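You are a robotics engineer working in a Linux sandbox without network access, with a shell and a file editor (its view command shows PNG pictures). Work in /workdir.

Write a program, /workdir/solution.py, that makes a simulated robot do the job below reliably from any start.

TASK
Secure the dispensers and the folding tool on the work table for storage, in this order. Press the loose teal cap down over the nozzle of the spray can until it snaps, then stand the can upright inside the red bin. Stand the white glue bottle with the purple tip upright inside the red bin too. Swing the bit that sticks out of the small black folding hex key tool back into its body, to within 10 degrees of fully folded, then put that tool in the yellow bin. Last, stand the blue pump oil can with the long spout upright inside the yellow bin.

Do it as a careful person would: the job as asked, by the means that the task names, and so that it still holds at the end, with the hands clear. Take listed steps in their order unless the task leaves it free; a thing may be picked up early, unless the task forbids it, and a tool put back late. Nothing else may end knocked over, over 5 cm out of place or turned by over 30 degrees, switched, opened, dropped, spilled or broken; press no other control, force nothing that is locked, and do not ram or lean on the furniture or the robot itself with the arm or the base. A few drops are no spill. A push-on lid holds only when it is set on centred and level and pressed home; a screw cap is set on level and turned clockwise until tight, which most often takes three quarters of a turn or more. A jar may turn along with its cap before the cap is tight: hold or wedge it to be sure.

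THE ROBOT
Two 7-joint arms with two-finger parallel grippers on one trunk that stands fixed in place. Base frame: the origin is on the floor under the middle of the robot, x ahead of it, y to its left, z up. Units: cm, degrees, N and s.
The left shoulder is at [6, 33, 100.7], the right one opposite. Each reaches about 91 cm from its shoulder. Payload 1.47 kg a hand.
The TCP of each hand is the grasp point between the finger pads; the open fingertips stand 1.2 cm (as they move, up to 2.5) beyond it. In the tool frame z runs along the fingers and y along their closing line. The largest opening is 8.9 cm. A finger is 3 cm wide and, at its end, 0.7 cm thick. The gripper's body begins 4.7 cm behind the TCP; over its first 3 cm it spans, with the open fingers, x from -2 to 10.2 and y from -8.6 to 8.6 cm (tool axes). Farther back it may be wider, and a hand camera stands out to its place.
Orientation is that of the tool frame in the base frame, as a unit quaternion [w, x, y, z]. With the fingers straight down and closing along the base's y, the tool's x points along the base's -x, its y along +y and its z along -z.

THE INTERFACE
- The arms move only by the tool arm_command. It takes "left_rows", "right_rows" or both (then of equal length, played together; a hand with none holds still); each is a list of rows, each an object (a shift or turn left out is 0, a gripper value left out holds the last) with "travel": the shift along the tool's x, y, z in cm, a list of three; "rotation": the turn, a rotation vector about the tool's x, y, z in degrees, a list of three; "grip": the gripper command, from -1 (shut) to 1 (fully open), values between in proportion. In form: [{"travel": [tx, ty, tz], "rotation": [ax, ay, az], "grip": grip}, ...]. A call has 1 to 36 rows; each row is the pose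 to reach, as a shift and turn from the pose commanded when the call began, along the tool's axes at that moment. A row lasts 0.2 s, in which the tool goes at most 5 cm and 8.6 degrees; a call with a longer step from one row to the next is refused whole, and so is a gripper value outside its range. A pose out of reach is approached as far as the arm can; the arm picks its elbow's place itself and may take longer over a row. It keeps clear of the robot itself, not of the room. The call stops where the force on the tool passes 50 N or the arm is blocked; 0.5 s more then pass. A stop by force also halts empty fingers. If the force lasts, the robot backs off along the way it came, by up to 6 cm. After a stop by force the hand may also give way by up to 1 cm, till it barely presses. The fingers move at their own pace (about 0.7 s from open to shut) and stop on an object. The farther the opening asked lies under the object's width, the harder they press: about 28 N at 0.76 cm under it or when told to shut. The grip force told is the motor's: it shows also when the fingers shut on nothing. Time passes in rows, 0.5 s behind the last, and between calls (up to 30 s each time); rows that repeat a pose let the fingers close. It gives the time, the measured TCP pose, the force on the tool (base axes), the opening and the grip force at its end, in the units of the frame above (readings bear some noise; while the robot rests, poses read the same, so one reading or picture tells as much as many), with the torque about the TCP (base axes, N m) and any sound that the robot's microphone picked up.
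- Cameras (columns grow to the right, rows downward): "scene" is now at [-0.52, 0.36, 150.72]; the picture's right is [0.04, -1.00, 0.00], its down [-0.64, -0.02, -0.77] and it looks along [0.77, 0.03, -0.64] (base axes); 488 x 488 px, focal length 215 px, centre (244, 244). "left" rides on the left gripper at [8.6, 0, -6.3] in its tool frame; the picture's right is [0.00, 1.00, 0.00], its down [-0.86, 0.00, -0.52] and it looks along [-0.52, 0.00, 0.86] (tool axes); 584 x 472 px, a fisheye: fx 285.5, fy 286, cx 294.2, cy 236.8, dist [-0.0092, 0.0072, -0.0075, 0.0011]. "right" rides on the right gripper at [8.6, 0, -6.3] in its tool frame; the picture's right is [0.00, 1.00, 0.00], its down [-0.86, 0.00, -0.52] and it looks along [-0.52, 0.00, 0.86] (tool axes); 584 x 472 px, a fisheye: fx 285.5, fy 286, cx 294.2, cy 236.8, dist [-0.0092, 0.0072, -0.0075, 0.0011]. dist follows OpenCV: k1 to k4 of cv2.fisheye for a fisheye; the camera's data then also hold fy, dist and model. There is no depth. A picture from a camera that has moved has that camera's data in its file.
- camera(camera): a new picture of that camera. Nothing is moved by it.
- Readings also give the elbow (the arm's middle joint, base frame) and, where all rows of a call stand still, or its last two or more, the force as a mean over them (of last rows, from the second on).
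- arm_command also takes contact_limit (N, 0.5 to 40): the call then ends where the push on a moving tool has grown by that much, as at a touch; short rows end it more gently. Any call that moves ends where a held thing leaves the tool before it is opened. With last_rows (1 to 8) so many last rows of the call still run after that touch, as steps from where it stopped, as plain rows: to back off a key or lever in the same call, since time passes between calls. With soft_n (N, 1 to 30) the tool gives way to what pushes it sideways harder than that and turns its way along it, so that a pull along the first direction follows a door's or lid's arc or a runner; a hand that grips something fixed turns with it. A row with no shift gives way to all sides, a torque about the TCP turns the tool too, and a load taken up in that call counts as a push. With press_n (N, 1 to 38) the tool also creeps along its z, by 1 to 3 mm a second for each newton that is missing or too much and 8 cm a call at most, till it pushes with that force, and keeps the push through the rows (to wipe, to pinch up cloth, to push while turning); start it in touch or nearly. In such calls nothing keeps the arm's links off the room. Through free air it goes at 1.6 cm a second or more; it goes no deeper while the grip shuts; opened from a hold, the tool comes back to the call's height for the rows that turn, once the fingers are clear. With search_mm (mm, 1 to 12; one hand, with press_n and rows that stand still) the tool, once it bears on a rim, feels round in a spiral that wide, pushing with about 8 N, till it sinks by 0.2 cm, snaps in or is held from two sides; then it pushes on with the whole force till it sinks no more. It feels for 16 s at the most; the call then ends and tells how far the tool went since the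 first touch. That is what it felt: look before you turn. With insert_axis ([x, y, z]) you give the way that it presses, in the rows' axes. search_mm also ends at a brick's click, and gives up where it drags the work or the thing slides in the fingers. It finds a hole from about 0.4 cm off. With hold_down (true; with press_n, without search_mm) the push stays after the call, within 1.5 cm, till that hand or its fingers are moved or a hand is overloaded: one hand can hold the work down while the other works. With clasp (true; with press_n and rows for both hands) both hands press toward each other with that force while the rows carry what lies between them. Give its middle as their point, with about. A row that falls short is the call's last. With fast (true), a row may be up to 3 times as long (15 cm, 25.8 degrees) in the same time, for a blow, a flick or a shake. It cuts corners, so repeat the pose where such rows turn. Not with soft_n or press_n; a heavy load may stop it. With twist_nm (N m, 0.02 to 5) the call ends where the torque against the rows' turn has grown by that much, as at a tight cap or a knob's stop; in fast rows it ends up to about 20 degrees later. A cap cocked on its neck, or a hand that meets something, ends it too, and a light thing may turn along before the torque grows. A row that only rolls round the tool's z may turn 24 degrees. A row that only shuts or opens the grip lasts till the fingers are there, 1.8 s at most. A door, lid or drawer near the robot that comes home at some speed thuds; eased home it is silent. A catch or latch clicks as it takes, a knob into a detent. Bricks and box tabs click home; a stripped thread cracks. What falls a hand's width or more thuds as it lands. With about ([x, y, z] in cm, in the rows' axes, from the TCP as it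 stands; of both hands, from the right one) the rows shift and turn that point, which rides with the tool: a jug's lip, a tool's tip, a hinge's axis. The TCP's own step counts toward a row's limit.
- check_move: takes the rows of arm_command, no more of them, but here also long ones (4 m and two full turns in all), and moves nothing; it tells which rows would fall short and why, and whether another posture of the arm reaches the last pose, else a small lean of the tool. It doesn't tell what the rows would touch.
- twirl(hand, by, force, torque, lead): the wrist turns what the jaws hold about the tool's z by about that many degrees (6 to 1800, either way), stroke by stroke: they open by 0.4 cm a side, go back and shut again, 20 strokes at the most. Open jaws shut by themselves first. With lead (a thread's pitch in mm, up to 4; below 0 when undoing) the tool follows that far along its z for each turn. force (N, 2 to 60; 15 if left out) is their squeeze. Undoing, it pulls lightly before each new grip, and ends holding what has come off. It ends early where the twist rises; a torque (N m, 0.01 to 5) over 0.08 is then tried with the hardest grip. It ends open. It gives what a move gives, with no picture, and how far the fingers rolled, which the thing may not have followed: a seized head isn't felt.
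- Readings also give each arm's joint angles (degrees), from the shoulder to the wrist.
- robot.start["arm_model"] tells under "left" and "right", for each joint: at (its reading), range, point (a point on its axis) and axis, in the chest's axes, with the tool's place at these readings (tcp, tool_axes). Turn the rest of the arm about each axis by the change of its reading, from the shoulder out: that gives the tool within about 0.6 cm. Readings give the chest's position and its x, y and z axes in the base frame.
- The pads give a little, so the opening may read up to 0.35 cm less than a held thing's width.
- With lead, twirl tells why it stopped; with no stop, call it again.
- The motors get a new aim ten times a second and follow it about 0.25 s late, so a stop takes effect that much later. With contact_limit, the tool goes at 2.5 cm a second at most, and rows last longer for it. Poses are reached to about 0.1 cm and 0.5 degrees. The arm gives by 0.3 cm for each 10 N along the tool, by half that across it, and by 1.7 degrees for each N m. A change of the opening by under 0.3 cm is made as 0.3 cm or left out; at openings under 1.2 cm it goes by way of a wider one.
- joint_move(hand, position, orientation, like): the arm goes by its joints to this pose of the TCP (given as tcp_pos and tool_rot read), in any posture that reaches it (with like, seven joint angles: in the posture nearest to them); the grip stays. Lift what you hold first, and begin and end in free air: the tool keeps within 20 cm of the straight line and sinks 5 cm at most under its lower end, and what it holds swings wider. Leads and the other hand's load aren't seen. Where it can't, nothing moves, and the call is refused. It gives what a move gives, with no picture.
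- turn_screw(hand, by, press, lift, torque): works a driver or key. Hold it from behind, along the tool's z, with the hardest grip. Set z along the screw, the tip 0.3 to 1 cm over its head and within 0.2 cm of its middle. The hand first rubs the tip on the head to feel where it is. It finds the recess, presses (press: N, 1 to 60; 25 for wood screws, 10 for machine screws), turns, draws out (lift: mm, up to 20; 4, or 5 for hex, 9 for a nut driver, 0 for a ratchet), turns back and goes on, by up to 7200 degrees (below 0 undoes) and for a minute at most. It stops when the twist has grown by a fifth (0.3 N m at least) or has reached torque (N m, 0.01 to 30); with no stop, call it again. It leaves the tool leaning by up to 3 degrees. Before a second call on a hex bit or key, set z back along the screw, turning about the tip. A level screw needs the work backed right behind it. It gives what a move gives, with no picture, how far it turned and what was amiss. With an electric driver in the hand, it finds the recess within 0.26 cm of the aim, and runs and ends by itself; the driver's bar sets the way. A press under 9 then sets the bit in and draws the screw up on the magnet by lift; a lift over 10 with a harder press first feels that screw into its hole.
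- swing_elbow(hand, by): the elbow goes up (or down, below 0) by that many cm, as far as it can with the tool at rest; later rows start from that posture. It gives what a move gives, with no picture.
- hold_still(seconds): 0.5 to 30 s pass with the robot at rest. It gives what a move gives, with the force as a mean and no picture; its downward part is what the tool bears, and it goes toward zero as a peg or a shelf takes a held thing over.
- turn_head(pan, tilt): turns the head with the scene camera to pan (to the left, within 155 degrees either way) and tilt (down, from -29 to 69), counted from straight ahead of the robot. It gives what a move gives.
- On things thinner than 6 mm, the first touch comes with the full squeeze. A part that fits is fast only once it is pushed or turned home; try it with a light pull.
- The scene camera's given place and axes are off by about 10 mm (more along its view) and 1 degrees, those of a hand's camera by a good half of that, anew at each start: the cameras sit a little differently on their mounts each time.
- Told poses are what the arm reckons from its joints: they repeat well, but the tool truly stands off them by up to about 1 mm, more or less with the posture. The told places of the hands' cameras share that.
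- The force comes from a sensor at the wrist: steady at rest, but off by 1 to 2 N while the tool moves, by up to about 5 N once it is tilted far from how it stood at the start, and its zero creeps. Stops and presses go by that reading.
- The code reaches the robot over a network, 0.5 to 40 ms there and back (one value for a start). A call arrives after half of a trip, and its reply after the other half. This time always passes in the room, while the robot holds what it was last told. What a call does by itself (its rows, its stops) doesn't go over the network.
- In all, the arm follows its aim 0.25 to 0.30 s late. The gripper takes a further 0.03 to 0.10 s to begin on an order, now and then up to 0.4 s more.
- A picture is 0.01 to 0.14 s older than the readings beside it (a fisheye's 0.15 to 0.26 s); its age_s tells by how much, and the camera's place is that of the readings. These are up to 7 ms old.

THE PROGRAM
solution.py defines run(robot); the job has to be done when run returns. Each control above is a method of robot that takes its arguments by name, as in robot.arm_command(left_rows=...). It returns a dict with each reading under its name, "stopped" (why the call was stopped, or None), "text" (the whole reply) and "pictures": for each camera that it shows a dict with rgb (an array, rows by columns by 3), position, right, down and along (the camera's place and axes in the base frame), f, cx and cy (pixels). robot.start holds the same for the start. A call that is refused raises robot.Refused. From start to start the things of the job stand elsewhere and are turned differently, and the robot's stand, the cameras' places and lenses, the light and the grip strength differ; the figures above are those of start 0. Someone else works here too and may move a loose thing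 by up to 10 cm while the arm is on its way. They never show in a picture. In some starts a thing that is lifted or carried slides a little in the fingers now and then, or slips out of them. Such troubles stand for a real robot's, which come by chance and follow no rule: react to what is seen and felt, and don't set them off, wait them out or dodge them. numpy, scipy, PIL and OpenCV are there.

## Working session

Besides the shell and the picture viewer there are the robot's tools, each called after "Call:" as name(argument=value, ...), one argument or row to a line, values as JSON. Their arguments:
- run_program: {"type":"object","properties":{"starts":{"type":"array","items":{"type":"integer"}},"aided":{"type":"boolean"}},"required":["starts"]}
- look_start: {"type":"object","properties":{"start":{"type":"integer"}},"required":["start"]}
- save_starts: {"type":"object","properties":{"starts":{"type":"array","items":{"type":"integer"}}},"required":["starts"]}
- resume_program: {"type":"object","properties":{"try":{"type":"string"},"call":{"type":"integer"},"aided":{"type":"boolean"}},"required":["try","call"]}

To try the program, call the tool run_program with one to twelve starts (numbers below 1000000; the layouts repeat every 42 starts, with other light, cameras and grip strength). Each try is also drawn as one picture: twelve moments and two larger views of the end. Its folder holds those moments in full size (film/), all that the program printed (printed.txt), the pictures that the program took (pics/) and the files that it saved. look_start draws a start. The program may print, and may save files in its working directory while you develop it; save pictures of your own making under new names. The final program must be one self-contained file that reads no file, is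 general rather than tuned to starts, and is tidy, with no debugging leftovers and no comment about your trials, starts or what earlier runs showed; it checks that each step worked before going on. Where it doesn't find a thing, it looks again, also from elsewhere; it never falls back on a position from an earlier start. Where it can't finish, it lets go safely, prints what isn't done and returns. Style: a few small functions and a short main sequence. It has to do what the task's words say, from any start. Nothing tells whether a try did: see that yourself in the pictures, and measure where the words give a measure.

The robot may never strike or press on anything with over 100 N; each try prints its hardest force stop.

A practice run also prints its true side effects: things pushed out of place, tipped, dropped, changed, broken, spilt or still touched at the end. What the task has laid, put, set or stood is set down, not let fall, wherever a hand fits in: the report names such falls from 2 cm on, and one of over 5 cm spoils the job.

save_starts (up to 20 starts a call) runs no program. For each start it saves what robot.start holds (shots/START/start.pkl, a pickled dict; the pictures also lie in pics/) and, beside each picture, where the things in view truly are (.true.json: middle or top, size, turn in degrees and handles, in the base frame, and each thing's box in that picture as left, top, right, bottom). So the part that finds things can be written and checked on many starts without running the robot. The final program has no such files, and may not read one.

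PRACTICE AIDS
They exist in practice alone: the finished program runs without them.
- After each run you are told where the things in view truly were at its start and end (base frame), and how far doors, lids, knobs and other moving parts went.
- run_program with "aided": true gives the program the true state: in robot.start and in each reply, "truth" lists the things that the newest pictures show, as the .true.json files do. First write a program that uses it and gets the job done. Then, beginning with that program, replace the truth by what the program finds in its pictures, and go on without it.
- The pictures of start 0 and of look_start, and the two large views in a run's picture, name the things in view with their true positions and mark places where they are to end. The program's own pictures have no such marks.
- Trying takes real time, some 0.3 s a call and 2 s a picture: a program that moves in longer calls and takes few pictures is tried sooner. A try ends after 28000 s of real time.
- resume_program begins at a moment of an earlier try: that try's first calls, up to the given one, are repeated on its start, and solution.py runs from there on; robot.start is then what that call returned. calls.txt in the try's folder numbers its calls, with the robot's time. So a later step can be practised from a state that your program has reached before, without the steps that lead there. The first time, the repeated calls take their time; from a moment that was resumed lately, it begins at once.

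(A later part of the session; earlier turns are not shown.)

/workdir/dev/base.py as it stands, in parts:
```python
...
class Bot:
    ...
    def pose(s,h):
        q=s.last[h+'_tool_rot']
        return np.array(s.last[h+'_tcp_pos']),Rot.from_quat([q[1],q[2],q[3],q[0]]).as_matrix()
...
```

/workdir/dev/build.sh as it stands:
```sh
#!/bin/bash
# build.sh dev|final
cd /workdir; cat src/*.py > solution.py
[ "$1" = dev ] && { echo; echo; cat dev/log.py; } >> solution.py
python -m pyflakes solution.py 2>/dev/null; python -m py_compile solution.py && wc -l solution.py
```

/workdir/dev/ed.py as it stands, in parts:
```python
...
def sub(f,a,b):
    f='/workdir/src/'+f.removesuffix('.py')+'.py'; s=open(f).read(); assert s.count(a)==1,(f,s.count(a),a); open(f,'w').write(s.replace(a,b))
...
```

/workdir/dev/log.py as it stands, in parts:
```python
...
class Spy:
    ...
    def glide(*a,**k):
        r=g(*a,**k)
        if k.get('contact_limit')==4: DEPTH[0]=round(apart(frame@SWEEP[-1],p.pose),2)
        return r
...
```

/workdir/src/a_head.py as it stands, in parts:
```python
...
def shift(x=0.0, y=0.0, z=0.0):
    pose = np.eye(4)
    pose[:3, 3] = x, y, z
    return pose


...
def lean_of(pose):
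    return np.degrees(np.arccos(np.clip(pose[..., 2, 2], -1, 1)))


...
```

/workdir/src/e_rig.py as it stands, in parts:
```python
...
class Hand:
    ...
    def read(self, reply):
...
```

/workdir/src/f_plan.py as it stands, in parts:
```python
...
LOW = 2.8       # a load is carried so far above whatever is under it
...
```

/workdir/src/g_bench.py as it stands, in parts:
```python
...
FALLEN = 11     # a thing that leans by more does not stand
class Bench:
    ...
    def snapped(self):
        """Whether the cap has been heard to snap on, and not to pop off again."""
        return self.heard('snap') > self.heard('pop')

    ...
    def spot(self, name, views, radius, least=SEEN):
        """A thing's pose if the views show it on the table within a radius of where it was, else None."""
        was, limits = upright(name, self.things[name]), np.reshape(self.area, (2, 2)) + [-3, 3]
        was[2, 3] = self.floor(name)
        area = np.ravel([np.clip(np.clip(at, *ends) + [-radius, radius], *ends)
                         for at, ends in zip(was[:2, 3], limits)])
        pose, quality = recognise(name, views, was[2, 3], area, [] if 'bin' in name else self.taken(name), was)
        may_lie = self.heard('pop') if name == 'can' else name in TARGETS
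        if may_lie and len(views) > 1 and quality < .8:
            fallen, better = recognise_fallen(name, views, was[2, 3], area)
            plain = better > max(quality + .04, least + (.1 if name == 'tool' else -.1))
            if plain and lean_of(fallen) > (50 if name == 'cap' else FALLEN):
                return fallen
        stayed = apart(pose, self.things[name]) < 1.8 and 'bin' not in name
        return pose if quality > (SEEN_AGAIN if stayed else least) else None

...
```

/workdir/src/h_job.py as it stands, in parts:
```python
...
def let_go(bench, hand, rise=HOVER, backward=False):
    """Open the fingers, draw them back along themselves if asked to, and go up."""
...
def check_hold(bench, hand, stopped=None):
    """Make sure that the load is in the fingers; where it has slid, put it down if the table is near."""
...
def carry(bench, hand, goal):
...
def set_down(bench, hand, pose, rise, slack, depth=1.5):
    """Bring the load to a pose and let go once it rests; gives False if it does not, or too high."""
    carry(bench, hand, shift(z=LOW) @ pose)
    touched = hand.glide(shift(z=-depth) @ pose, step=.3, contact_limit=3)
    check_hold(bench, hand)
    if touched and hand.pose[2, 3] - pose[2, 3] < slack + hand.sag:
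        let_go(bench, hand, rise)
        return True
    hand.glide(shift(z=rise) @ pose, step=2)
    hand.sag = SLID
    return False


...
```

```bash
cd /workdir; python - <<'E'
exec(open('dev/ed.py').read())
sub('g_bench.py',"""            if plain and lean_of(fallen) > (50 if name == 'cap' else FALLEN):
""","""            if plain and (50 < lean_of(fallen) < 130 if name == 'cap' else lean_of(fallen) > FALLEN):
""")
sub('h_job.py',"""    carry(bench, hand, shift(z=LOW) @ pose)
    touched = hand.glide(shift(z=-depth) @ pose, step=.3, contact_limit=3)
    check_hold(bench, hand)
    if touched and hand.pose[2, 3] - pose[2, 3] < slack + hand.sag:
        let_go(bench, hand, rise)
""","""    carry(bench, hand, shift(z=LOW) @ pose)
    touched = hand.glide(shift(z=-depth) @ pose, step=.3, contact_limit=3)
    check_hold(bench, hand)
    seated = hand.load[0] == 'cap' and bench.snapped()
    if seated or touched and hand.pose[2, 3] - pose[2, 3] < slack + hand.sag:
        let_go(bench, hand, rise)
""")
E
cat runs/054_start183/log.txt | sed -n 8,40p | cut -c1-220
```

```text
[43 50s] height 71.48 area [ 50. 105. -65.  70.] free 319 [array([-0.55, -0.22, -0.82,  0.13, -0.32, -0.31]), array([ 0.19, -0.13,  1.29,  0.26, -0.  ,  0.54])]
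[50 64s]   see can n2 q 0.76 [63.01 11.15 71.48]  moved 0.0 err [-0.09  0.05] ttilt 0
[56 70s]   see cap n2 q 0.90 [56.88 23.09 71.48]  moved 0.0 err [-0.12  0.09] ttilt 0
[56 70s] plan cap homes left grasp [0] gap 3.0 (0s)
[61 78s]   see cap n1 q 0.55 [56.85 23.08 71.48]  moved 0.0 err [-0.15  0.08] ttilt 0
[63 83s] grab l [56.8  23.01 74.3 ] w 5.87 F [0.1 0.  0.8] q [ 11  30   0 117   0  33 131] (0s)
[63 83s]   hold cap l w 5.87 F [0.1 0.  0.8] z 0.08
[64 84s]   hold cap l w 5.84 F [0.2 0.  0.1] z 2.79
[64 84s] pick l [56.92 23.12 77.01] w 5.84 F [0.2 0.  0.1] q [ 11  26   0 117   0  37 131] (0s)
[64 84s]   hold cap l w 5.84 F [0.2 0.  0.1] z 2.79
[64 84s] carry l [56.92 23.12 77.01] w 5.84 F [0.2 0.  0.1] q [ 11  26   0 117   0  37 131] (0s)
[66 85s]   see can n1 q 0.00 [63.01 11.15 71.48]  moved 0.0 err [-0.09  0.05] ttilt 0
[66 85s]   way cap rows 11 high 10 top 20 x 8/20/13 m 30
[67 89s]   hold cap l w 6.47 F [0.1 0.1 0.1] z 19.55
[67 89s] carry l [62.95 11.29 93.77] w 6.47 F [0.1 0.1 0.1] q [ 20  28   0  83   0  68 141] (0s)
[69 90s]   see can n2 q 0.77 [63.05 11.06 71.48]  moved 0.1 err [-0.05 -0.04] ttilt 0
[69 90s]   way cap rows 3 high 3 top 20 x 13/13/13 m 31
[70 91s]   !! arm_command None snap
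[70 91s]   hold cap l w 6.47 F [ 0.4 -0.3 -2.4] z 15.63
[70 91s] carry l [63.   11.16 89.85] w 6.47 F [ 0.4 -0.3 -2.4] q [ 21  30   0  87   0  63 141] (0s)
[71 92s]   hold cap l w 6.47 F [-0.1 -0.3 -0.2] z 15.6
[72 94s] set_down False l [63.02 11.19 93.67] w 6.47 F [ 0.2  0.2 -2.9] q [ 21  29   0  83   0  68 141] (0s)
[72 94s] put_home False (1s)
[72 94s]   way cap rows 12 high 11 top 22 x 14/23/20 m 22
[73 97s]   !! arm_command stopped in row 12 (left hand): the force on the tool passed  pop
[73 97s]   hold cap l w 6.47 F [-0.5  0.2  2.5] z 12.25
[74 98s]   way cap rows 8 high 7 top 21 x 21/21/20 m 38
[75 100s]   !! arm_command stopped in row 8 (left hand): the force on the tool passed i 
[75 100s]   hold cap l w 6.47 F [-1.1  1.2  4.5] z 12.15
[76 101s]   way cap rows 8 high 7 top 21 x 21/21/20 m 38
[77 104s]   !! arm_command stopped in row 8 (left hand): the force on the tool passed i 
[77 104s]   hold cap l w 6.47 F [-1.2 -0.5  4.9] z 12.18
[79 106s]   let_go cap w 6.47 z 12.12 at [70.92 26.97]
```

```bash
cd /workdir; dev/build.sh dev
```

```text
1845 solution.py
```

Call:
run_program(
  starts=[185,186,187,188,189,190,191,192,193,194],
  aided=true,
)

```text
start 185: the program ran to its end; ended at 473 s after 312 calls; force stops 0; side effects: none; picture: runs/056_start185/film.png
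truly, at the start (base frame, cm): contact cleaner can middle [42.6, 27.3, 79.6], turned -135.0 degrees; parts bin top [33.4, 1.5, 71.9], turned 5.0 degrees; glue bottle middle [34.8, -26.3, 80.2], turned -48.0 degrees; folding hex key tool middle [69.6, 20.5, 72.6], turned -32.0 degrees; parts bin middle [36.4, 48.7, 77.7], turned 4.0 degrees; oil can middle [41.4, -43.9, 80.8], turned 161.0 degrees; parts bin top [36.4, 48.7, 71.9], turned 4.0 degrees; parts bin middle [33.4, 1.5, 77.7], turned 5.0 degrees; spare nozzle wheel middle [34.7, 9.9, 72.4], turned 5.0 degrees; spare nozzle wheel middle [29.3, 8.7, 72.4], turned 5.0 degrees; hand vacuum cord middle [57.6, -7.5, 72.1]; lid middle [32.0, 28.0, 73.8], turned 90.0 degrees; silver hand vacuum middle [68.4, -9.3, 79.7], turned 85.0 degrees
truly, at the end (base frame, cm): contact cleaner can middle [34.0, -4.6, 80.0], turned -130.0 degrees; parts bin top [33.4, 1.5, 71.9], turned 5.0 degrees; glue bottle middle [35.4, 4.1, 80.6], turned 2.0 degrees; fold-out cross-head bit middle [36.2, 51.7, 73.1], turned to 0.1 degrees (shut 0.0, open 180.0); folding hex key tool middle [35.3, 52.8, 73.0], turned -131.0 degrees; parts bin middle [36.4, 48.7, 77.7], turned 4.0 degrees; oil can middle [39.2, 41.3, 81.2], turned 141.0 degrees; parts bin top [36.4, 48.7, 71.9], turned 4.0 degrees; grey fan plug middle [30.0, -67.5, 93.0], turned -180.0 degrees; three millimetre hex key middle [36.3, 50.7, 73.1], turned to 0.1 degrees (shut 0.0, open 180.0); two millimetre hex key middle [37.5, 52.1, 73.1], turned to 0.1 degrees (shut 0.0, open 180.0); six millimetre hex key middle [33.4, 53.7, 73.0], turned to 0.1 degrees (shut 0.0, open 180.0); five millimetre hex key middle [34.0, 54.4, 73.0], turned to 0.1 degrees (shut 0.0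, open 180.0); four millimetre hex key middle [34.4, 54.9, 73.0], turned to 0.1 degrees (shut 0.0, open 180.0); fan cord middle [50.8, -54.2, 74.9]; lid middle [34.0, -4.6, 87.2], turned 44.0 degrees
truly, parts that move: fold-out cross-head bit turns from 0 (shut) to 180 (open) degrees: 178 at the start, -0 to 178 on the way, 0.1 at the end; four millimetre hex key turns from 0 (shut) to 180 (open) degrees: 0 at the start, 0 to 0.1 on the way, 0.1 at the end; six millimetre hex key turns from 0 (shut) to 180 (open) degrees: 0 at the start, 0 to 0.1 on the way, 0.1 at the end; five millimetre hex key turns from 0 (shut) to 180 (open) degrees: 0 at the start, 0 to 0.1 on the way, 0.1 at the end; hand vacuum switch turns from -11 (shut) to 11 (open) degrees: -11 at the start, -11 to -11 on the way, -11 at the end; dust cup release button slides from 0 (shut) to 3 (open) mm: -0 at the start, -0 to -0 on the way, -0 at the end; fan rotor turns from 0 (shut) to 360 (open) degrees: -0 at the start, -0 to -0 on the way, -0 at the end; two millimetre hex key turns from 0 (shut) to 180 (open) degrees: 0 at the start, 0 to 0.1 on the way, 0.1 at the end

start 186: the program ran to its end; ended at 448 s after 277 calls; force stops 0; side effects: none; picture: runs/056_start186/film.png
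truly, at the start (base frame, cm): contact cleaner can middle [52.7, 24.0, 79.6], turned 59.0 degrees; parts bin top [45.2, -1.7, 71.9], turned -168.0 degrees; glue bottle middle [37.9, -28.2, 80.2], turned -151.0 degrees; folding hex key tool middle [59.0, 11.6, 72.6], turned -2.0 degrees; parts bin middle [52.6, 49.5, 77.7], turned 168.0 degrees; oil can middle [64.7, -48.2, 80.8], turned 177.0 degrees; parts bin top [52.6, 49.5, 71.9], turned 168.0 degrees; lid middle [42.0, 28.0, 73.8], turned 90.0 degrees; parts bin middle [45.2, -1.7, 77.7], turned -168.0 degrees
truly, at the end (base frame, cm): contact cleaner can middle [44.0, 4.6, 80.0], turned 51.0 degrees; glue bottle middle [45.6, -3.0, 80.6], turned -93.0 degrees; fold-out cross-head bit middle [53.3, 54.1, 73.1], turned to 0.1 degrees (shut 0.0, open 180.0); folding hex key tool middle [52.7, 55.3, 73.0], turned -146.0 degrees; parts bin middle [52.6, 49.5, 77.7], turned 168.0 degrees; oil can middle [53.4, 42.8, 81.2], turned 127.0 degrees; grey fan plug middle [40.0, -67.5, 93.0], turned 180.0 degrees; three millimetre hex key middle [53.1, 53.1, 73.1], turned to 0.1 degrees (shut 0.0, open 180.0); six millimetre hex key middle [51.0, 56.7, 73.0], turned to 0.1 degrees (shut 0.0, open 180.0); five millimetre hex key middle [51.8, 57.2, 73.0], turned to 0.1 degrees (shut 0.0, open 180.0); two millimetre hex key middle [54.6, 54.1, 73.1], turned to 0.1 degrees (shut 0.0, open 180.0)
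truly, parts that move: fold-out cross-head bit turns from 0 (shut) to 180 (open) degrees: 178 at the start, -0 to 178 on the way, 0.1 at the end; five millimetre hex key turns from 0 (shut) to 180 (open) degrees: 0 at the start, 0 to 0.1 on the way, 0.1 at the end; six millimetre hex key turns from 0 (shut) to 180 (open) degrees: 0 at the start, 0 to 0.1 on the way, 0.1 at the end; four millimetre hex key turns from 0 (shut) to 180 (open) degrees: 0 at the start, 0 to 0.1 on the way, 0.1 at the end; fan rotor turns from 0 (shut) to 360 (open) degrees: -0 at the start, -0 to -0 on the way, -0 at the end; two millimetre hex key turns from 0 (shut) to 180 (open) degrees: 0 at the start, 0 to 0.1 on the way, 0.1 at the end; three millimetre hex key turns from 0 (shut) to 180 (open) degrees: 0 at the start, 0 to 0.1 on the way, 0.1 at the end; hand vacuum switch turns from -11 (shut) to 11 (open) degrees: -11 at the start, -11 to -11 on the way, -11 at the end

start 187: the program ran to its end; ended at 431 s after 281 calls; force stops 0; side effects: none; picture: runs/056_start187/film.png
truly, at the start (base frame, cm): contact cleaner can middle [47.8, 18.7, 79.6], turned 33.0 degrees; parts bin top [53.0, 0.0, 71.9], turned 180.0 degrees; glue bottle middle [52.0, -18.1, 80.2], turned 98.0 degrees; folding hex key tool middle [59.9, 24.3, 72.6], turned -62.0 degrees; parts bin middle [48.4, 51.1, 77.7], turned 0.0 degrees; oil can middle [68.2, -44.8, 80.8], turned 1.0 degrees; parts bin top [48.4, 51.1, 71.9], turned 0.0 degrees; parts bin middle [53.0, 0.0, 77.7], turned 180.0 degrees; spare nozzle wheel middle [51.0, -8.2, 72.4], turned 180.0 degrees; spare nozzle wheel middle [56.5, -7.5, 72.4], turned 180.0 degrees; six millimetre hex key middle [58.3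, 22.8, 72.7], turned to 0.0 degrees (shut 0.0, open 180.0); hand vacuum cord middle [72.6, -2.5, 72.1]; five millimetre hex key middle [57.9, 23.6, 72.7], turned to 0.0 degrees (shut 0.0, open 180.0); lid middle [47.0, 33.0, 73.8], turned 90.0 degrees
truly, at the end (base frame, cm): contact cleaner can middle [52.9, 6.4, 80.0], turned 33.0 degrees; parts bin top [53.0, 0.0, 71.9], turned 180.0 degrees; glue bottle middle [52.7, -1.3, 80.6], turned 90.0 degrees; fold-out cross-head bit middle [48.3, 45.3, 73.1], turned to 0.1 degrees (shut 0.0, open 180.0); folding hex key tool middle [47.5, 46.4, 73.0], turned -135.0 degrees; parts bin middle [48.4, 51.1, 77.7], turned 0.0 degrees; oil can middle [48.3, 52.3, 81.2], turned 55.0 degrees; parts bin top [48.4, 51.1, 71.9], turned 0.0 degrees; grey fan plug middle [45.0, -62.5, 93.0], turned 180.0 degrees; six millimetre hex key middle [45.5, 47.4, 73.0], turned to 0.1 degrees (shut 0.0, open 180.0); five millimetre hex key middle [46.2, 48.1, 73.0], turned to 0.1 degrees (shut 0.0, open 180.0); four millimetre hex key middle [46.6, 48.5, 73.0], turned to 0.1 degrees (shut 0.0, open 180.0)
truly, parts that move: six millimetre hex key turns from 0 (shut) to 180 (open) degrees: 0 at the start, 0 to 0.1 on the way, 0.1 at the end; five millimetre hex key turns from 0 (shut) to 180 (open) degrees: 0 at the start, 0 to 0.1 on the way, 0.1 at the end; fold-out cross-head bit turns from 0 (shut) to 180 (open) degrees: 178 at the start, -0 to 178 on the way, 0.1 at the end; fan rotor turns from 0 (shut) to 360 (open) degrees: -0 at the start, -0 to -0 on the way, -0 at the end; four millimetre hex key turns from 0 (shut) to 180 (open) degrees: 0 at the start, 0 to 0.1 on the way, 0.1 at the end; two millimetre hex key turns from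 0 (shut) to 180 (open) degrees: 0 at the start, 0 to 0.1 on the way, 0.1 at the end; three millimetre hex key turns from 0 (shut) to 180 (open) degrees: 0 at the start, 0 to 0.1 on the way, 0.1 at the end; hand vacuum switch turns from -11 (shut) to 11 (open) degrees: -11 at the start, -11 to -11 on the way, -11 at the end

start 188: the program ran to its end; ended at 457 s after 286 calls; force stops 0; side effects: none; picture: runs/056_start188/film.png
truly, at the start (base frame, cm): contact cleaner can middle [67.6, 25.0, 79.6], turned -8.0 degrees; parts bin top [55.6, -4.8, 71.9], turned 30.0 degrees; glue bottle middle [47.4, -26.0, 80.2], turned -115.0 degrees; fold-out cross-head bit middle [60.7, 15.2, 72.5], turned to 178.0 degrees (shut 0.0, open 180.0); folding hex key tool middle [66.0, 15.0, 72.6], turned 90.0 degrees; parts bin middle [61.2, 46.4, 77.7], turned 85.0 degrees; oil can middle [51.0, -47.0, 80.8], turned -78.0 degrees; parts bin top [61.2, 46.4, 71.9], turned 85.0 degrees; lid middle [52.0, 28.0, 73.8], turned 90.0 degrees; parts bin middle [55.6, -4.8, 77.7], turned 30.0 degrees; spare nozzle wheel middle [53.3, 3.3, 72.4], turned 30.0 degrees
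truly, at the end (base frame, cm): contact cleaner can middle [59.1, -10.4, 80.0], turned -8.0 degrees; parts bin top [55.6, -4.8, 71.9], turned 30.0 degrees; glue bottle middle [54.8, -3.6, 80.6], turned -60.0 degrees; fold-out cross-head bit middle [65.4, 46.5, 73.1], turned to 0.1 degrees (shut 0.0, open 180.0); folding hex key tool middle [65.7, 47.8, 73.0], turned 175.0 degrees; parts bin middle [61.2, 46.4, 77.7], turned 85.0 degrees; oil can middle [54.7, 44.9, 81.2], turned 43.0 degrees; parts bin top [61.2, 46.4, 71.9], turned 85.0 degrees; grey fan plug middle [50.0, -67.5, 93.0], turned -180.0 degrees
truly, parts that move: fold-out cross-head bit turns from 0 (shut) to 180 (open) degrees: 178 at the start, -0 to 178 on the way, 0.1 at the end; five millimetre hex key turns from 0 (shut) to 180 (open) degrees: 0 at the start, 0 to 0.1 on the way, 0.1 at the end; six millimetre hex key turns from 0 (shut) to 180 (open) degrees: 0 at the start, 0 to 0.1 on the way, 0.1 at the end; fan rotor turns from 0 (shut) to 360 (open) degrees: -0 at the start, -0 to -0 on the way, -0 at the end; four millimetre hex key turns from 0 (shut) to 180 (open) degrees: 0 at the start, 0 to 0.1 on the way, 0.1 at the end; two millimetre hex key turns from 0 (shut) to 180 (open) degrees: 0 at the start, 0 to 0.1 on the way, 0.1 at the end; three millimetre hex key turns from 0 (shut) to 180 (open) degrees: 0 at the start, 0 to 0.1 on the way, 0.1 at the end; hand vacuum switch turns from -11 (shut) to 11 (open) degrees: -11 at the start, -11 to -11 on the way, -11 at the end

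start 189: the program ran to its end; ended at 426 s after 276 calls; force stops 0; side effects: none; picture: runs/056_start189/film.png
truly, at the start (base frame, cm): contact cleaner can middle [73.2, 19.0, 79.6], turned -3.0 degrees; glue bottle middle [72.4, -32.3, 80.2], turned 163.0 degrees; folding hex key tool middle [69.2, 9.3, 72.6], turned 19.0 degrees; parts bin middle [67.7, 46.4, 77.7], turned -178.0 degrees; oil can middle [75.3, -51.0, 80.8], turned 74.0 degrees; lid middle [62.0, 23.0, 73.8], turned 90.0 degrees
truly, at the end (base frame, cm): contact cleaner can middle [66.6, -20.8, 80.0], turned 6.0 degrees; glue bottle middle [68.8, -13.3, 80.6], turned 148.0 degrees; fold-out cross-head bit middle [67.3, 51.2, 73.1], turned to 0.1 degrees (shut 0.0, open 180.0); folding hex key tool middle [68.3, 52.0, 73.0], turned 135.0 degrees; parts bin middle [67.7, 46.4, 77.7], turned -178.0 degrees; oil can middle [66.1, 39.6, 81.2], turned 56.0 degrees; grey fan plug middle [60.0, -72.5, 93.0], turned 180.0 degrees; lid middle [66.6, -20.8, 87.2], turned 98.0 degrees
truly, parts that move: fold-out cross-head bit turns from 0 (shut) to 180 (open) degrees: 178 at the start, -0 to 178 on the way, 0.1 at the end; four millimetre hex key turns from 0 (shut) to 180 (open) degrees: 0 at the start, 0 to 0.1 on the way, 0.1 at the end; five millimetre hex key turns from 0 (shut) to 180 (open) degrees: 0 at the start, 0 to 0.1 on the way, 0.1 at the end; six millimetre hex key turns from 0 (shut) to 180 (open) degrees: 0 at the start, 0 to 0.1 on the way, 0.1 at the end; three millimetre hex key turns from 0 (shut) to 180 (open) degrees: 0 at the start, 0 to 0.1 on the way, 0.1 at the end; two millimetre hex key turns from 0 (shut) to 180 (open) degrees: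 0 at the start, 0 to 0.1 on the way, 0.1 at the end; hand vacuum switch turns from -11 (shut) to 11 (open) degrees: -11 at the start, -11 to -11 on the way, -11 at the end; fan rotor turns from 0 (shut) to 360 (open) degrees: -0 at the start, -0 to -0 on the way, -0 at the end

start 190: the program ran to its end; ended at 477 s after 294 calls; force stops 0; side effects: none; picture: runs/056_start190/film.png
truly, at the start (base frame, cm): contact cleaner can middle [60.3, 5.7, 79.6], turned -74.0 degrees; parts bin top [61.9, -9.4, 71.9], turned -90.0 degrees; glue bottle middle [72.3, -32.3, 80.2], turned 11.0 degrees; folding hex key tool middle [70.3, 28.1, 72.6], turned -83.0 degrees; parts bin middle [62.5, 46.5, 77.7], turned 68.0 degrees; oil can middle [61.6, -48.0, 80.8], turned 8.0 degrees; parts bin middle [61.9, -9.4, 77.7], turned -90.0 degrees; lid middle [57.0, 23.0, 73.8], turned 90.0 degrees; spare nozzle wheel middle [70.1, -11.4, 72.4], turned -90.0 degrees; spare nozzle wheel middle [69.4, -5.9, 72.4], turned -90.0 degrees
truly, at the end (base frame, cm): contact cleaner can middle [55.4, -9.7, 80.0], turned -74.0 degrees; glue bottle middle [63.1, -9.6, 80.6], turned 16.0 degrees; fold-out cross-head bit middle [67.0, 45.4, 73.1], turned to 0.1 degrees (shut 0.0, open 180.0); folding hex key tool middle [67.7, 46.6, 73.0], turned 158.0 degrees; parts bin middle [62.5, 46.5, 77.7], turned 68.0 degrees; oil can middle [55.9, 46.9, 81.2], turned 26.0 degrees; parts bin top [62.5, 46.5, 71.9], turned 68.0 degrees; grey fan plug middle [55.0, -72.5, 93.0], turned 180.0 degrees; lid middle [55.4, -9.7, 87.2], turned 96.0 degrees
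truly, parts that move: fold-out cross-head bit turns from 0 (shut) to 180 (open) degrees: 180 at the start, -0 to 180 on the way, 0.1 at the end; six millimetre hex key turns from 0 (shut) to 180 (open) degrees: 0 at the start, 0 to 0.1 on the way, 0.1 at the end; five millimetre hex key turns from 0 (shut) to 180 (open) degrees: 0 at the start, 0 to 0.1 on the way, 0.1 at the end; fan rotor turns from 0 (shut) to 360 (open) degrees: -0 at the start, -0 to -0 on the way, -0 at the end; hand vacuum switch turns from -11 (shut) to 11 (open) degrees: -11 at the start, -11 to -11 on the way, -11 at the end; four millimetre hex key turns from 0 (shut) to 180 (open) degrees: 0 at the start, 0 to 0.1 on the way, 0.1 at the end; two millimetre hex key turns from 0 (shut) to 180 (open) degrees: 0 at the start, 0 to 0.1 on the way, 0.1 at the end; three millimetre hex key turns from 0 (shut) to 180 (open) degrees: 0 at the start, 0 to 0.1 on the way, 0.1 at the end

start 191: the program ran to its end; ended at 449 s after 280 calls; force stops 0; side effects: none; picture: runs/056_start191/film.png
truly, at the start (base frame, cm): contact cleaner can middle [58.4, 10.5, 79.6], turned -67.0 degrees; glue bottle middle [53.7, -32.2, 80.2], turned 112.0 degrees; folding hex key tool middle [68.9, 13.1, 72.6], turned 41.0 degrees; parts bin middle [58.8, 42.0, 77.7], turned 91.0 degrees; oil can middle [79.2, -42.0, 80.8], turned 9.0 degrees; parts bin top [58.8, 42.0, 71.9], turned 91.0 degrees; lid middle [57.0, 23.0, 73.8], turned 90.0 degrees
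truly, at the end (base frame, cm): contact cleaner can middle [67.7, -5.2, 80.0], turned -62.0 degrees; parts bin top [67.1, -11.5, 71.9], turned 174.0 degrees; glue bottle middle [67.0, -13.3, 80.6], turned 84.0 degrees; fold-out cross-head bit middle [63.2, 43.0, 73.1], turned to 0.1 degrees (shut 0.0, open 180.0); folding hex key tool middle [63.4, 44.3, 73.0], turned -178.0 degrees; parts bin middle [58.8, 42.0, 77.7], turned 91.0 degrees; oil can middle [52.1, 43.6, 81.2], turned -34.0 degrees; parts bin top [58.8, 42.0, 71.9], turned 91.0 degrees; grey fan plug middle [55.0, -72.5, 93.0], turned -180.0 degrees
truly, parts that move: fold-out cross-head bit turns from 0 (shut) to 180 (open) degrees: 178 at the start, -0 to 178 on the way, 0.1 at the end; five millimetre hex key turns from 0 (shut) to 180 (open) degrees: 0 at the start, 0 to 0.1 on the way, 0.1 at the end; six millimetre hex key turns from 0 (shut) to 180 (open) degrees: 0 at the start, 0 to 0.1 on the way, 0.1 at the end; four millimetre hex key turns from 0 (shut) to 180 (open) degrees: 0 at the start, 0 to 0.1 on the way, 0.1 at the end; three millimetre hex key turns from 0 (shut) to 180 (open) degrees: 0 at the start, 0 to 0.1 on the way, 0.1 at the end; fan rotor turns from 0 (shut) to 360 (open) degrees: -0 at the start, -0 to -0 on the way, -0 at the end; hand vacuum switch turns from -11 (shut) to 11 (open) degrees: -11 at the start, -11 to -11 on the way, -11 at the end; two millimetre hex key turns from 0 (shut) to 180 (open) degrees: 0 at the start, 0 to 0.1 on the way, 0.1 at the end

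start 192: the program ran to its end; ended at 983 s after 626 calls; force stops 0; side effects: none; picture: runs/056_start192/film.png
truly, at the start (base frame, cm): contact cleaner can middle [54.6, 1.8, 79.6], turned 89.0 degrees; parts bin top [64.4, -18.0, 71.9], turned -170.0 degrees; glue bottle middle [66.2, -35.0, 80.2], turned -174.0 degrees; folding hex key tool middle [70.9, 12.5, 72.6], turned -30.0 degrees; parts bin middle [63.1, 36.5, 77.7], turned 100.0 degrees; oil can middle [54.2, -42.8, 80.8], turned 101.0 degrees; parts bin top [63.1, 36.5, 71.9], turned 100.0 degrees; lid middle [57.0, 18.0, 73.8], turned 90.0 degrees; parts bin middle [64.4, -18.0, 77.7], turned -170.0 degrees
truly, at the end (base frame, cm): contact cleaner can middle [63.8, -11.4, 80.0], turned 88.0 degrees; parts bin top [64.4, -18.0, 71.9], turned -170.0 degrees; glue bottle middle [64.8, -19.8, 80.6], turned -124.0 degrees; fold-out cross-head bit middle [68.0, 37.5, 72.9], turned to -0.0 degrees (shut 0.0, open 180.0); folding hex key tool middle [67.6, 38.8, 73.0], turned 8.0 degrees; parts bin middle [63.1, 36.5, 77.7], turned 100.0 degrees; oil can middle [57.3, 33.1, 81.2], turned 58.0 degrees; parts bin top [63.1, 36.5, 71.9], turned 100.0 degrees; grey fan plug middle [55.0, -77.5, 93.0], turned 180.0 degrees
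truly, parts that move: fold-out cross-head bit turns from 0 (shut) to 180 (open) degrees: 178 at the start, -0 to 178 on the way, -0 at the end; six millimetre hex key turns from 0 (shut) to 180 (open) degrees: 0 at the start, 0 to 22.4 on the way, -0 at the end; four millimetre hex key turns from 0 (shut) to 180 (open) degrees: 0 at the start, 0 to 23.9 on the way, 11.5 at the end; five millimetre hex key turns from 0 (shut) to 180 (open) degrees: 0 at the start, 0 to 22.8 on the way, -0 at the end; hand vacuum switch turns from -11 (shut) to 11 (open) degrees: -11 at the start, -11 to -11 on the way, -11 at the end; fan rotor turns from 0 (shut) to 360 (open) degrees: -0 at the start, -0 to -0 on the way, -0 at the end; three millimetre hex key turns from 0 (shut) to 180 (open) degrees: 0 at the start, 0 to 21 on the way, 10.2 at the end; two millimetre hex key turns from 0 (shut) to 180 (open) degrees: 0 at the start, 0 to 23.2 on the way, 13 at the end

start 193: the program ran to its end; ended at 472 s after 300 calls; force stops 0; side effects: none; picture: runs/056_start193/film.png
truly, at the start (base frame, cm): contact cleaner can middle [55.4, 3.1, 79.6], turned -105.0 degrees; glue bottle middle [67.7, -33.5, 80.2], turned 131.0 degrees; folding hex key tool middle [68.1, 7.4, 72.6], turned -107.0 degrees; parts bin middle [59.6, 36.5, 77.7], turned -15.0 degrees; oil can middle [72.3, -52.1, 80.8], turned -34.0 degrees; parts bin top [59.6, 36.5, 71.9], turned -15.0 degrees; parts bin middle [67.9, -14.7, 77.7], turned -179.0 degrees; lid middle [57.0, 18.0, 73.8], turned 90.0 degrees; spare nozzle wheel middle [71.6, -22.1, 72.4], turned -179.0 degrees
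truly, at the end (base frame, cm): contact cleaner can middle [65.8, -8.7, 80.0], turned -107.0 degrees; parts bin top [67.9, -14.7, 71.9], turned -179.0 degrees; glue bottle middle [68.1, -16.4, 80.6], turned 122.0 degrees; fold-out cross-head bit middle [59.6, 29.4, 73.1], turned to 0.1 degrees (shut 0.0, open 180.0); folding hex key tool middle [59.1, 30.6, 73.0], turned -150.0 degrees; parts bin middle [59.6, 36.5, 77.7], turned -15.0 degrees; oil can middle [59.7, 37.5, 81.2], turned 39.0 degrees; parts bin top [59.6, 36.5, 71.9], turned -15.0 degrees; grey fan plug middle [55.0, -77.5, 93.0], turned 180.0 degrees
truly, parts that move: fold-out cross-head bit turns from 0 (shut) to 180 (open) degrees: 178 at the start, -0 to 178 on the way, 0.1 at the end; five millimetre hex key turns from 0 (shut) to 180 (open) degrees: 0 at the start, 0 to 0.1 on the way, 0.1 at the end; six millimetre hex key turns from 0 (shut) to 180 (open) degrees: 0 at the start, 0 to 0.1 on the way, 0.1 at the end; four millimetre hex key turns from 0 (shut) to 180 (open) degrees: 0 at the start, 0 to 0.1 on the way, 0.1 at the end; two millimetre hex key turns from 0 (shut) to 180 (open) degrees: 0 at the start, 0 to 0.1 on the way, 0.1 at the end; hand vacuum switch turns from -11 (shut) to 11 (open) degrees: -11 at the start, -11 to -11 on the way, -11 at the end; fan rotor turns from 0 (shut) to 360 (open) degrees: -0 at the start, -0 to -0 on the way, -0 at the end; three millimetre hex key turns from 0 (shut) to 180 (open) degrees: 0 at the start, 0 to 0.1 on the way, 0.1 at the end

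start 194: the program ran to its end; ended at 476 s after 304 calls; force stops 0; side effects: none; picture: runs/056_start194/film.png
truly, at the start (base frame, cm): contact cleaner can middle [58.1, 6.9, 79.6], turned -97.0 degrees; glue bottle middle [57.9, -21.0, 80.2], turned 86.0 degrees; folding hex key tool middle [77.2, 19.1, 72.6], turned -3.0 degrees; parts bin middle [67.6, 45.0, 77.7], turned 96.0 degrees; oil can middle [85.7, -44.3, 80.8], turned 142.0 degrees; parts bin top [67.6, 45.0, 71.9], turned 96.0 degrees; lid middle [62.0, 28.0, 73.8], turned 90.0 degrees
truly, at the end (base frame, cm): contact cleaner can middle [71.7, -9.9, 80.0], turned -96.0 degrees; parts bin top [72.1, -3.5, 71.9], turned -4.0 degrees; glue bottle middle [72.1, -1.1, 80.6], turned -18.0 degrees; fold-out cross-head bit middle [72.0, 45.9, 73.1], turned to 0.1 degrees (shut 0.0, open 180.0); folding hex key tool middle [72.0, 47.2, 73.0], turned -174.0 degrees; parts bin middle [67.6, 45.0, 77.7], turned 96.0 degrees; oil can middle [66.4, 46.5, 81.2], turned -137.0 degrees; grey fan plug middle [60.0, -67.5, 93.0], turned -180.0 degrees
truly, parts that move: fold-out cross-head bit turns from 0 (shut) to 180 (open) degrees: 178 at the start, -0 to 178 on the way, 0.1 at the end; six millimetre hex key turns from 0 (shut) to 180 (open) degrees: 0 at the start, 0 to 0.1 on the way, 0.1 at the end; five millimetre hex key turns from 0 (shut) to 180 (open) degrees: 0 at the start, 0 to 0.1 on the way, 0.1 at the end; three millimetre hex key turns from 0 (shut) to 180 (open) degrees: 0 at the start, 0 to 0.1 on the way, 0.1 at the end; four millimetre hex key turns from 0 (shut) to 180 (open) degrees: 0 at the start, 0 to 0.1 on the way, 0.1 at the end; two millimetre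 hex key turns from 0 (shut) to 180 (open) degrees: 0 at the start, 0 to 0.1 on the way, 0.1 at the end; hand vacuum switch turns from -11 (shut) to 11 (open) degrees: -11 at the start, -11 to -11 on the way, -11 at the end; dust cup release button slides from 0 (shut) to 3 (open) mm: -0 at the start, -0 to -0 on the way, -0 at the end
```

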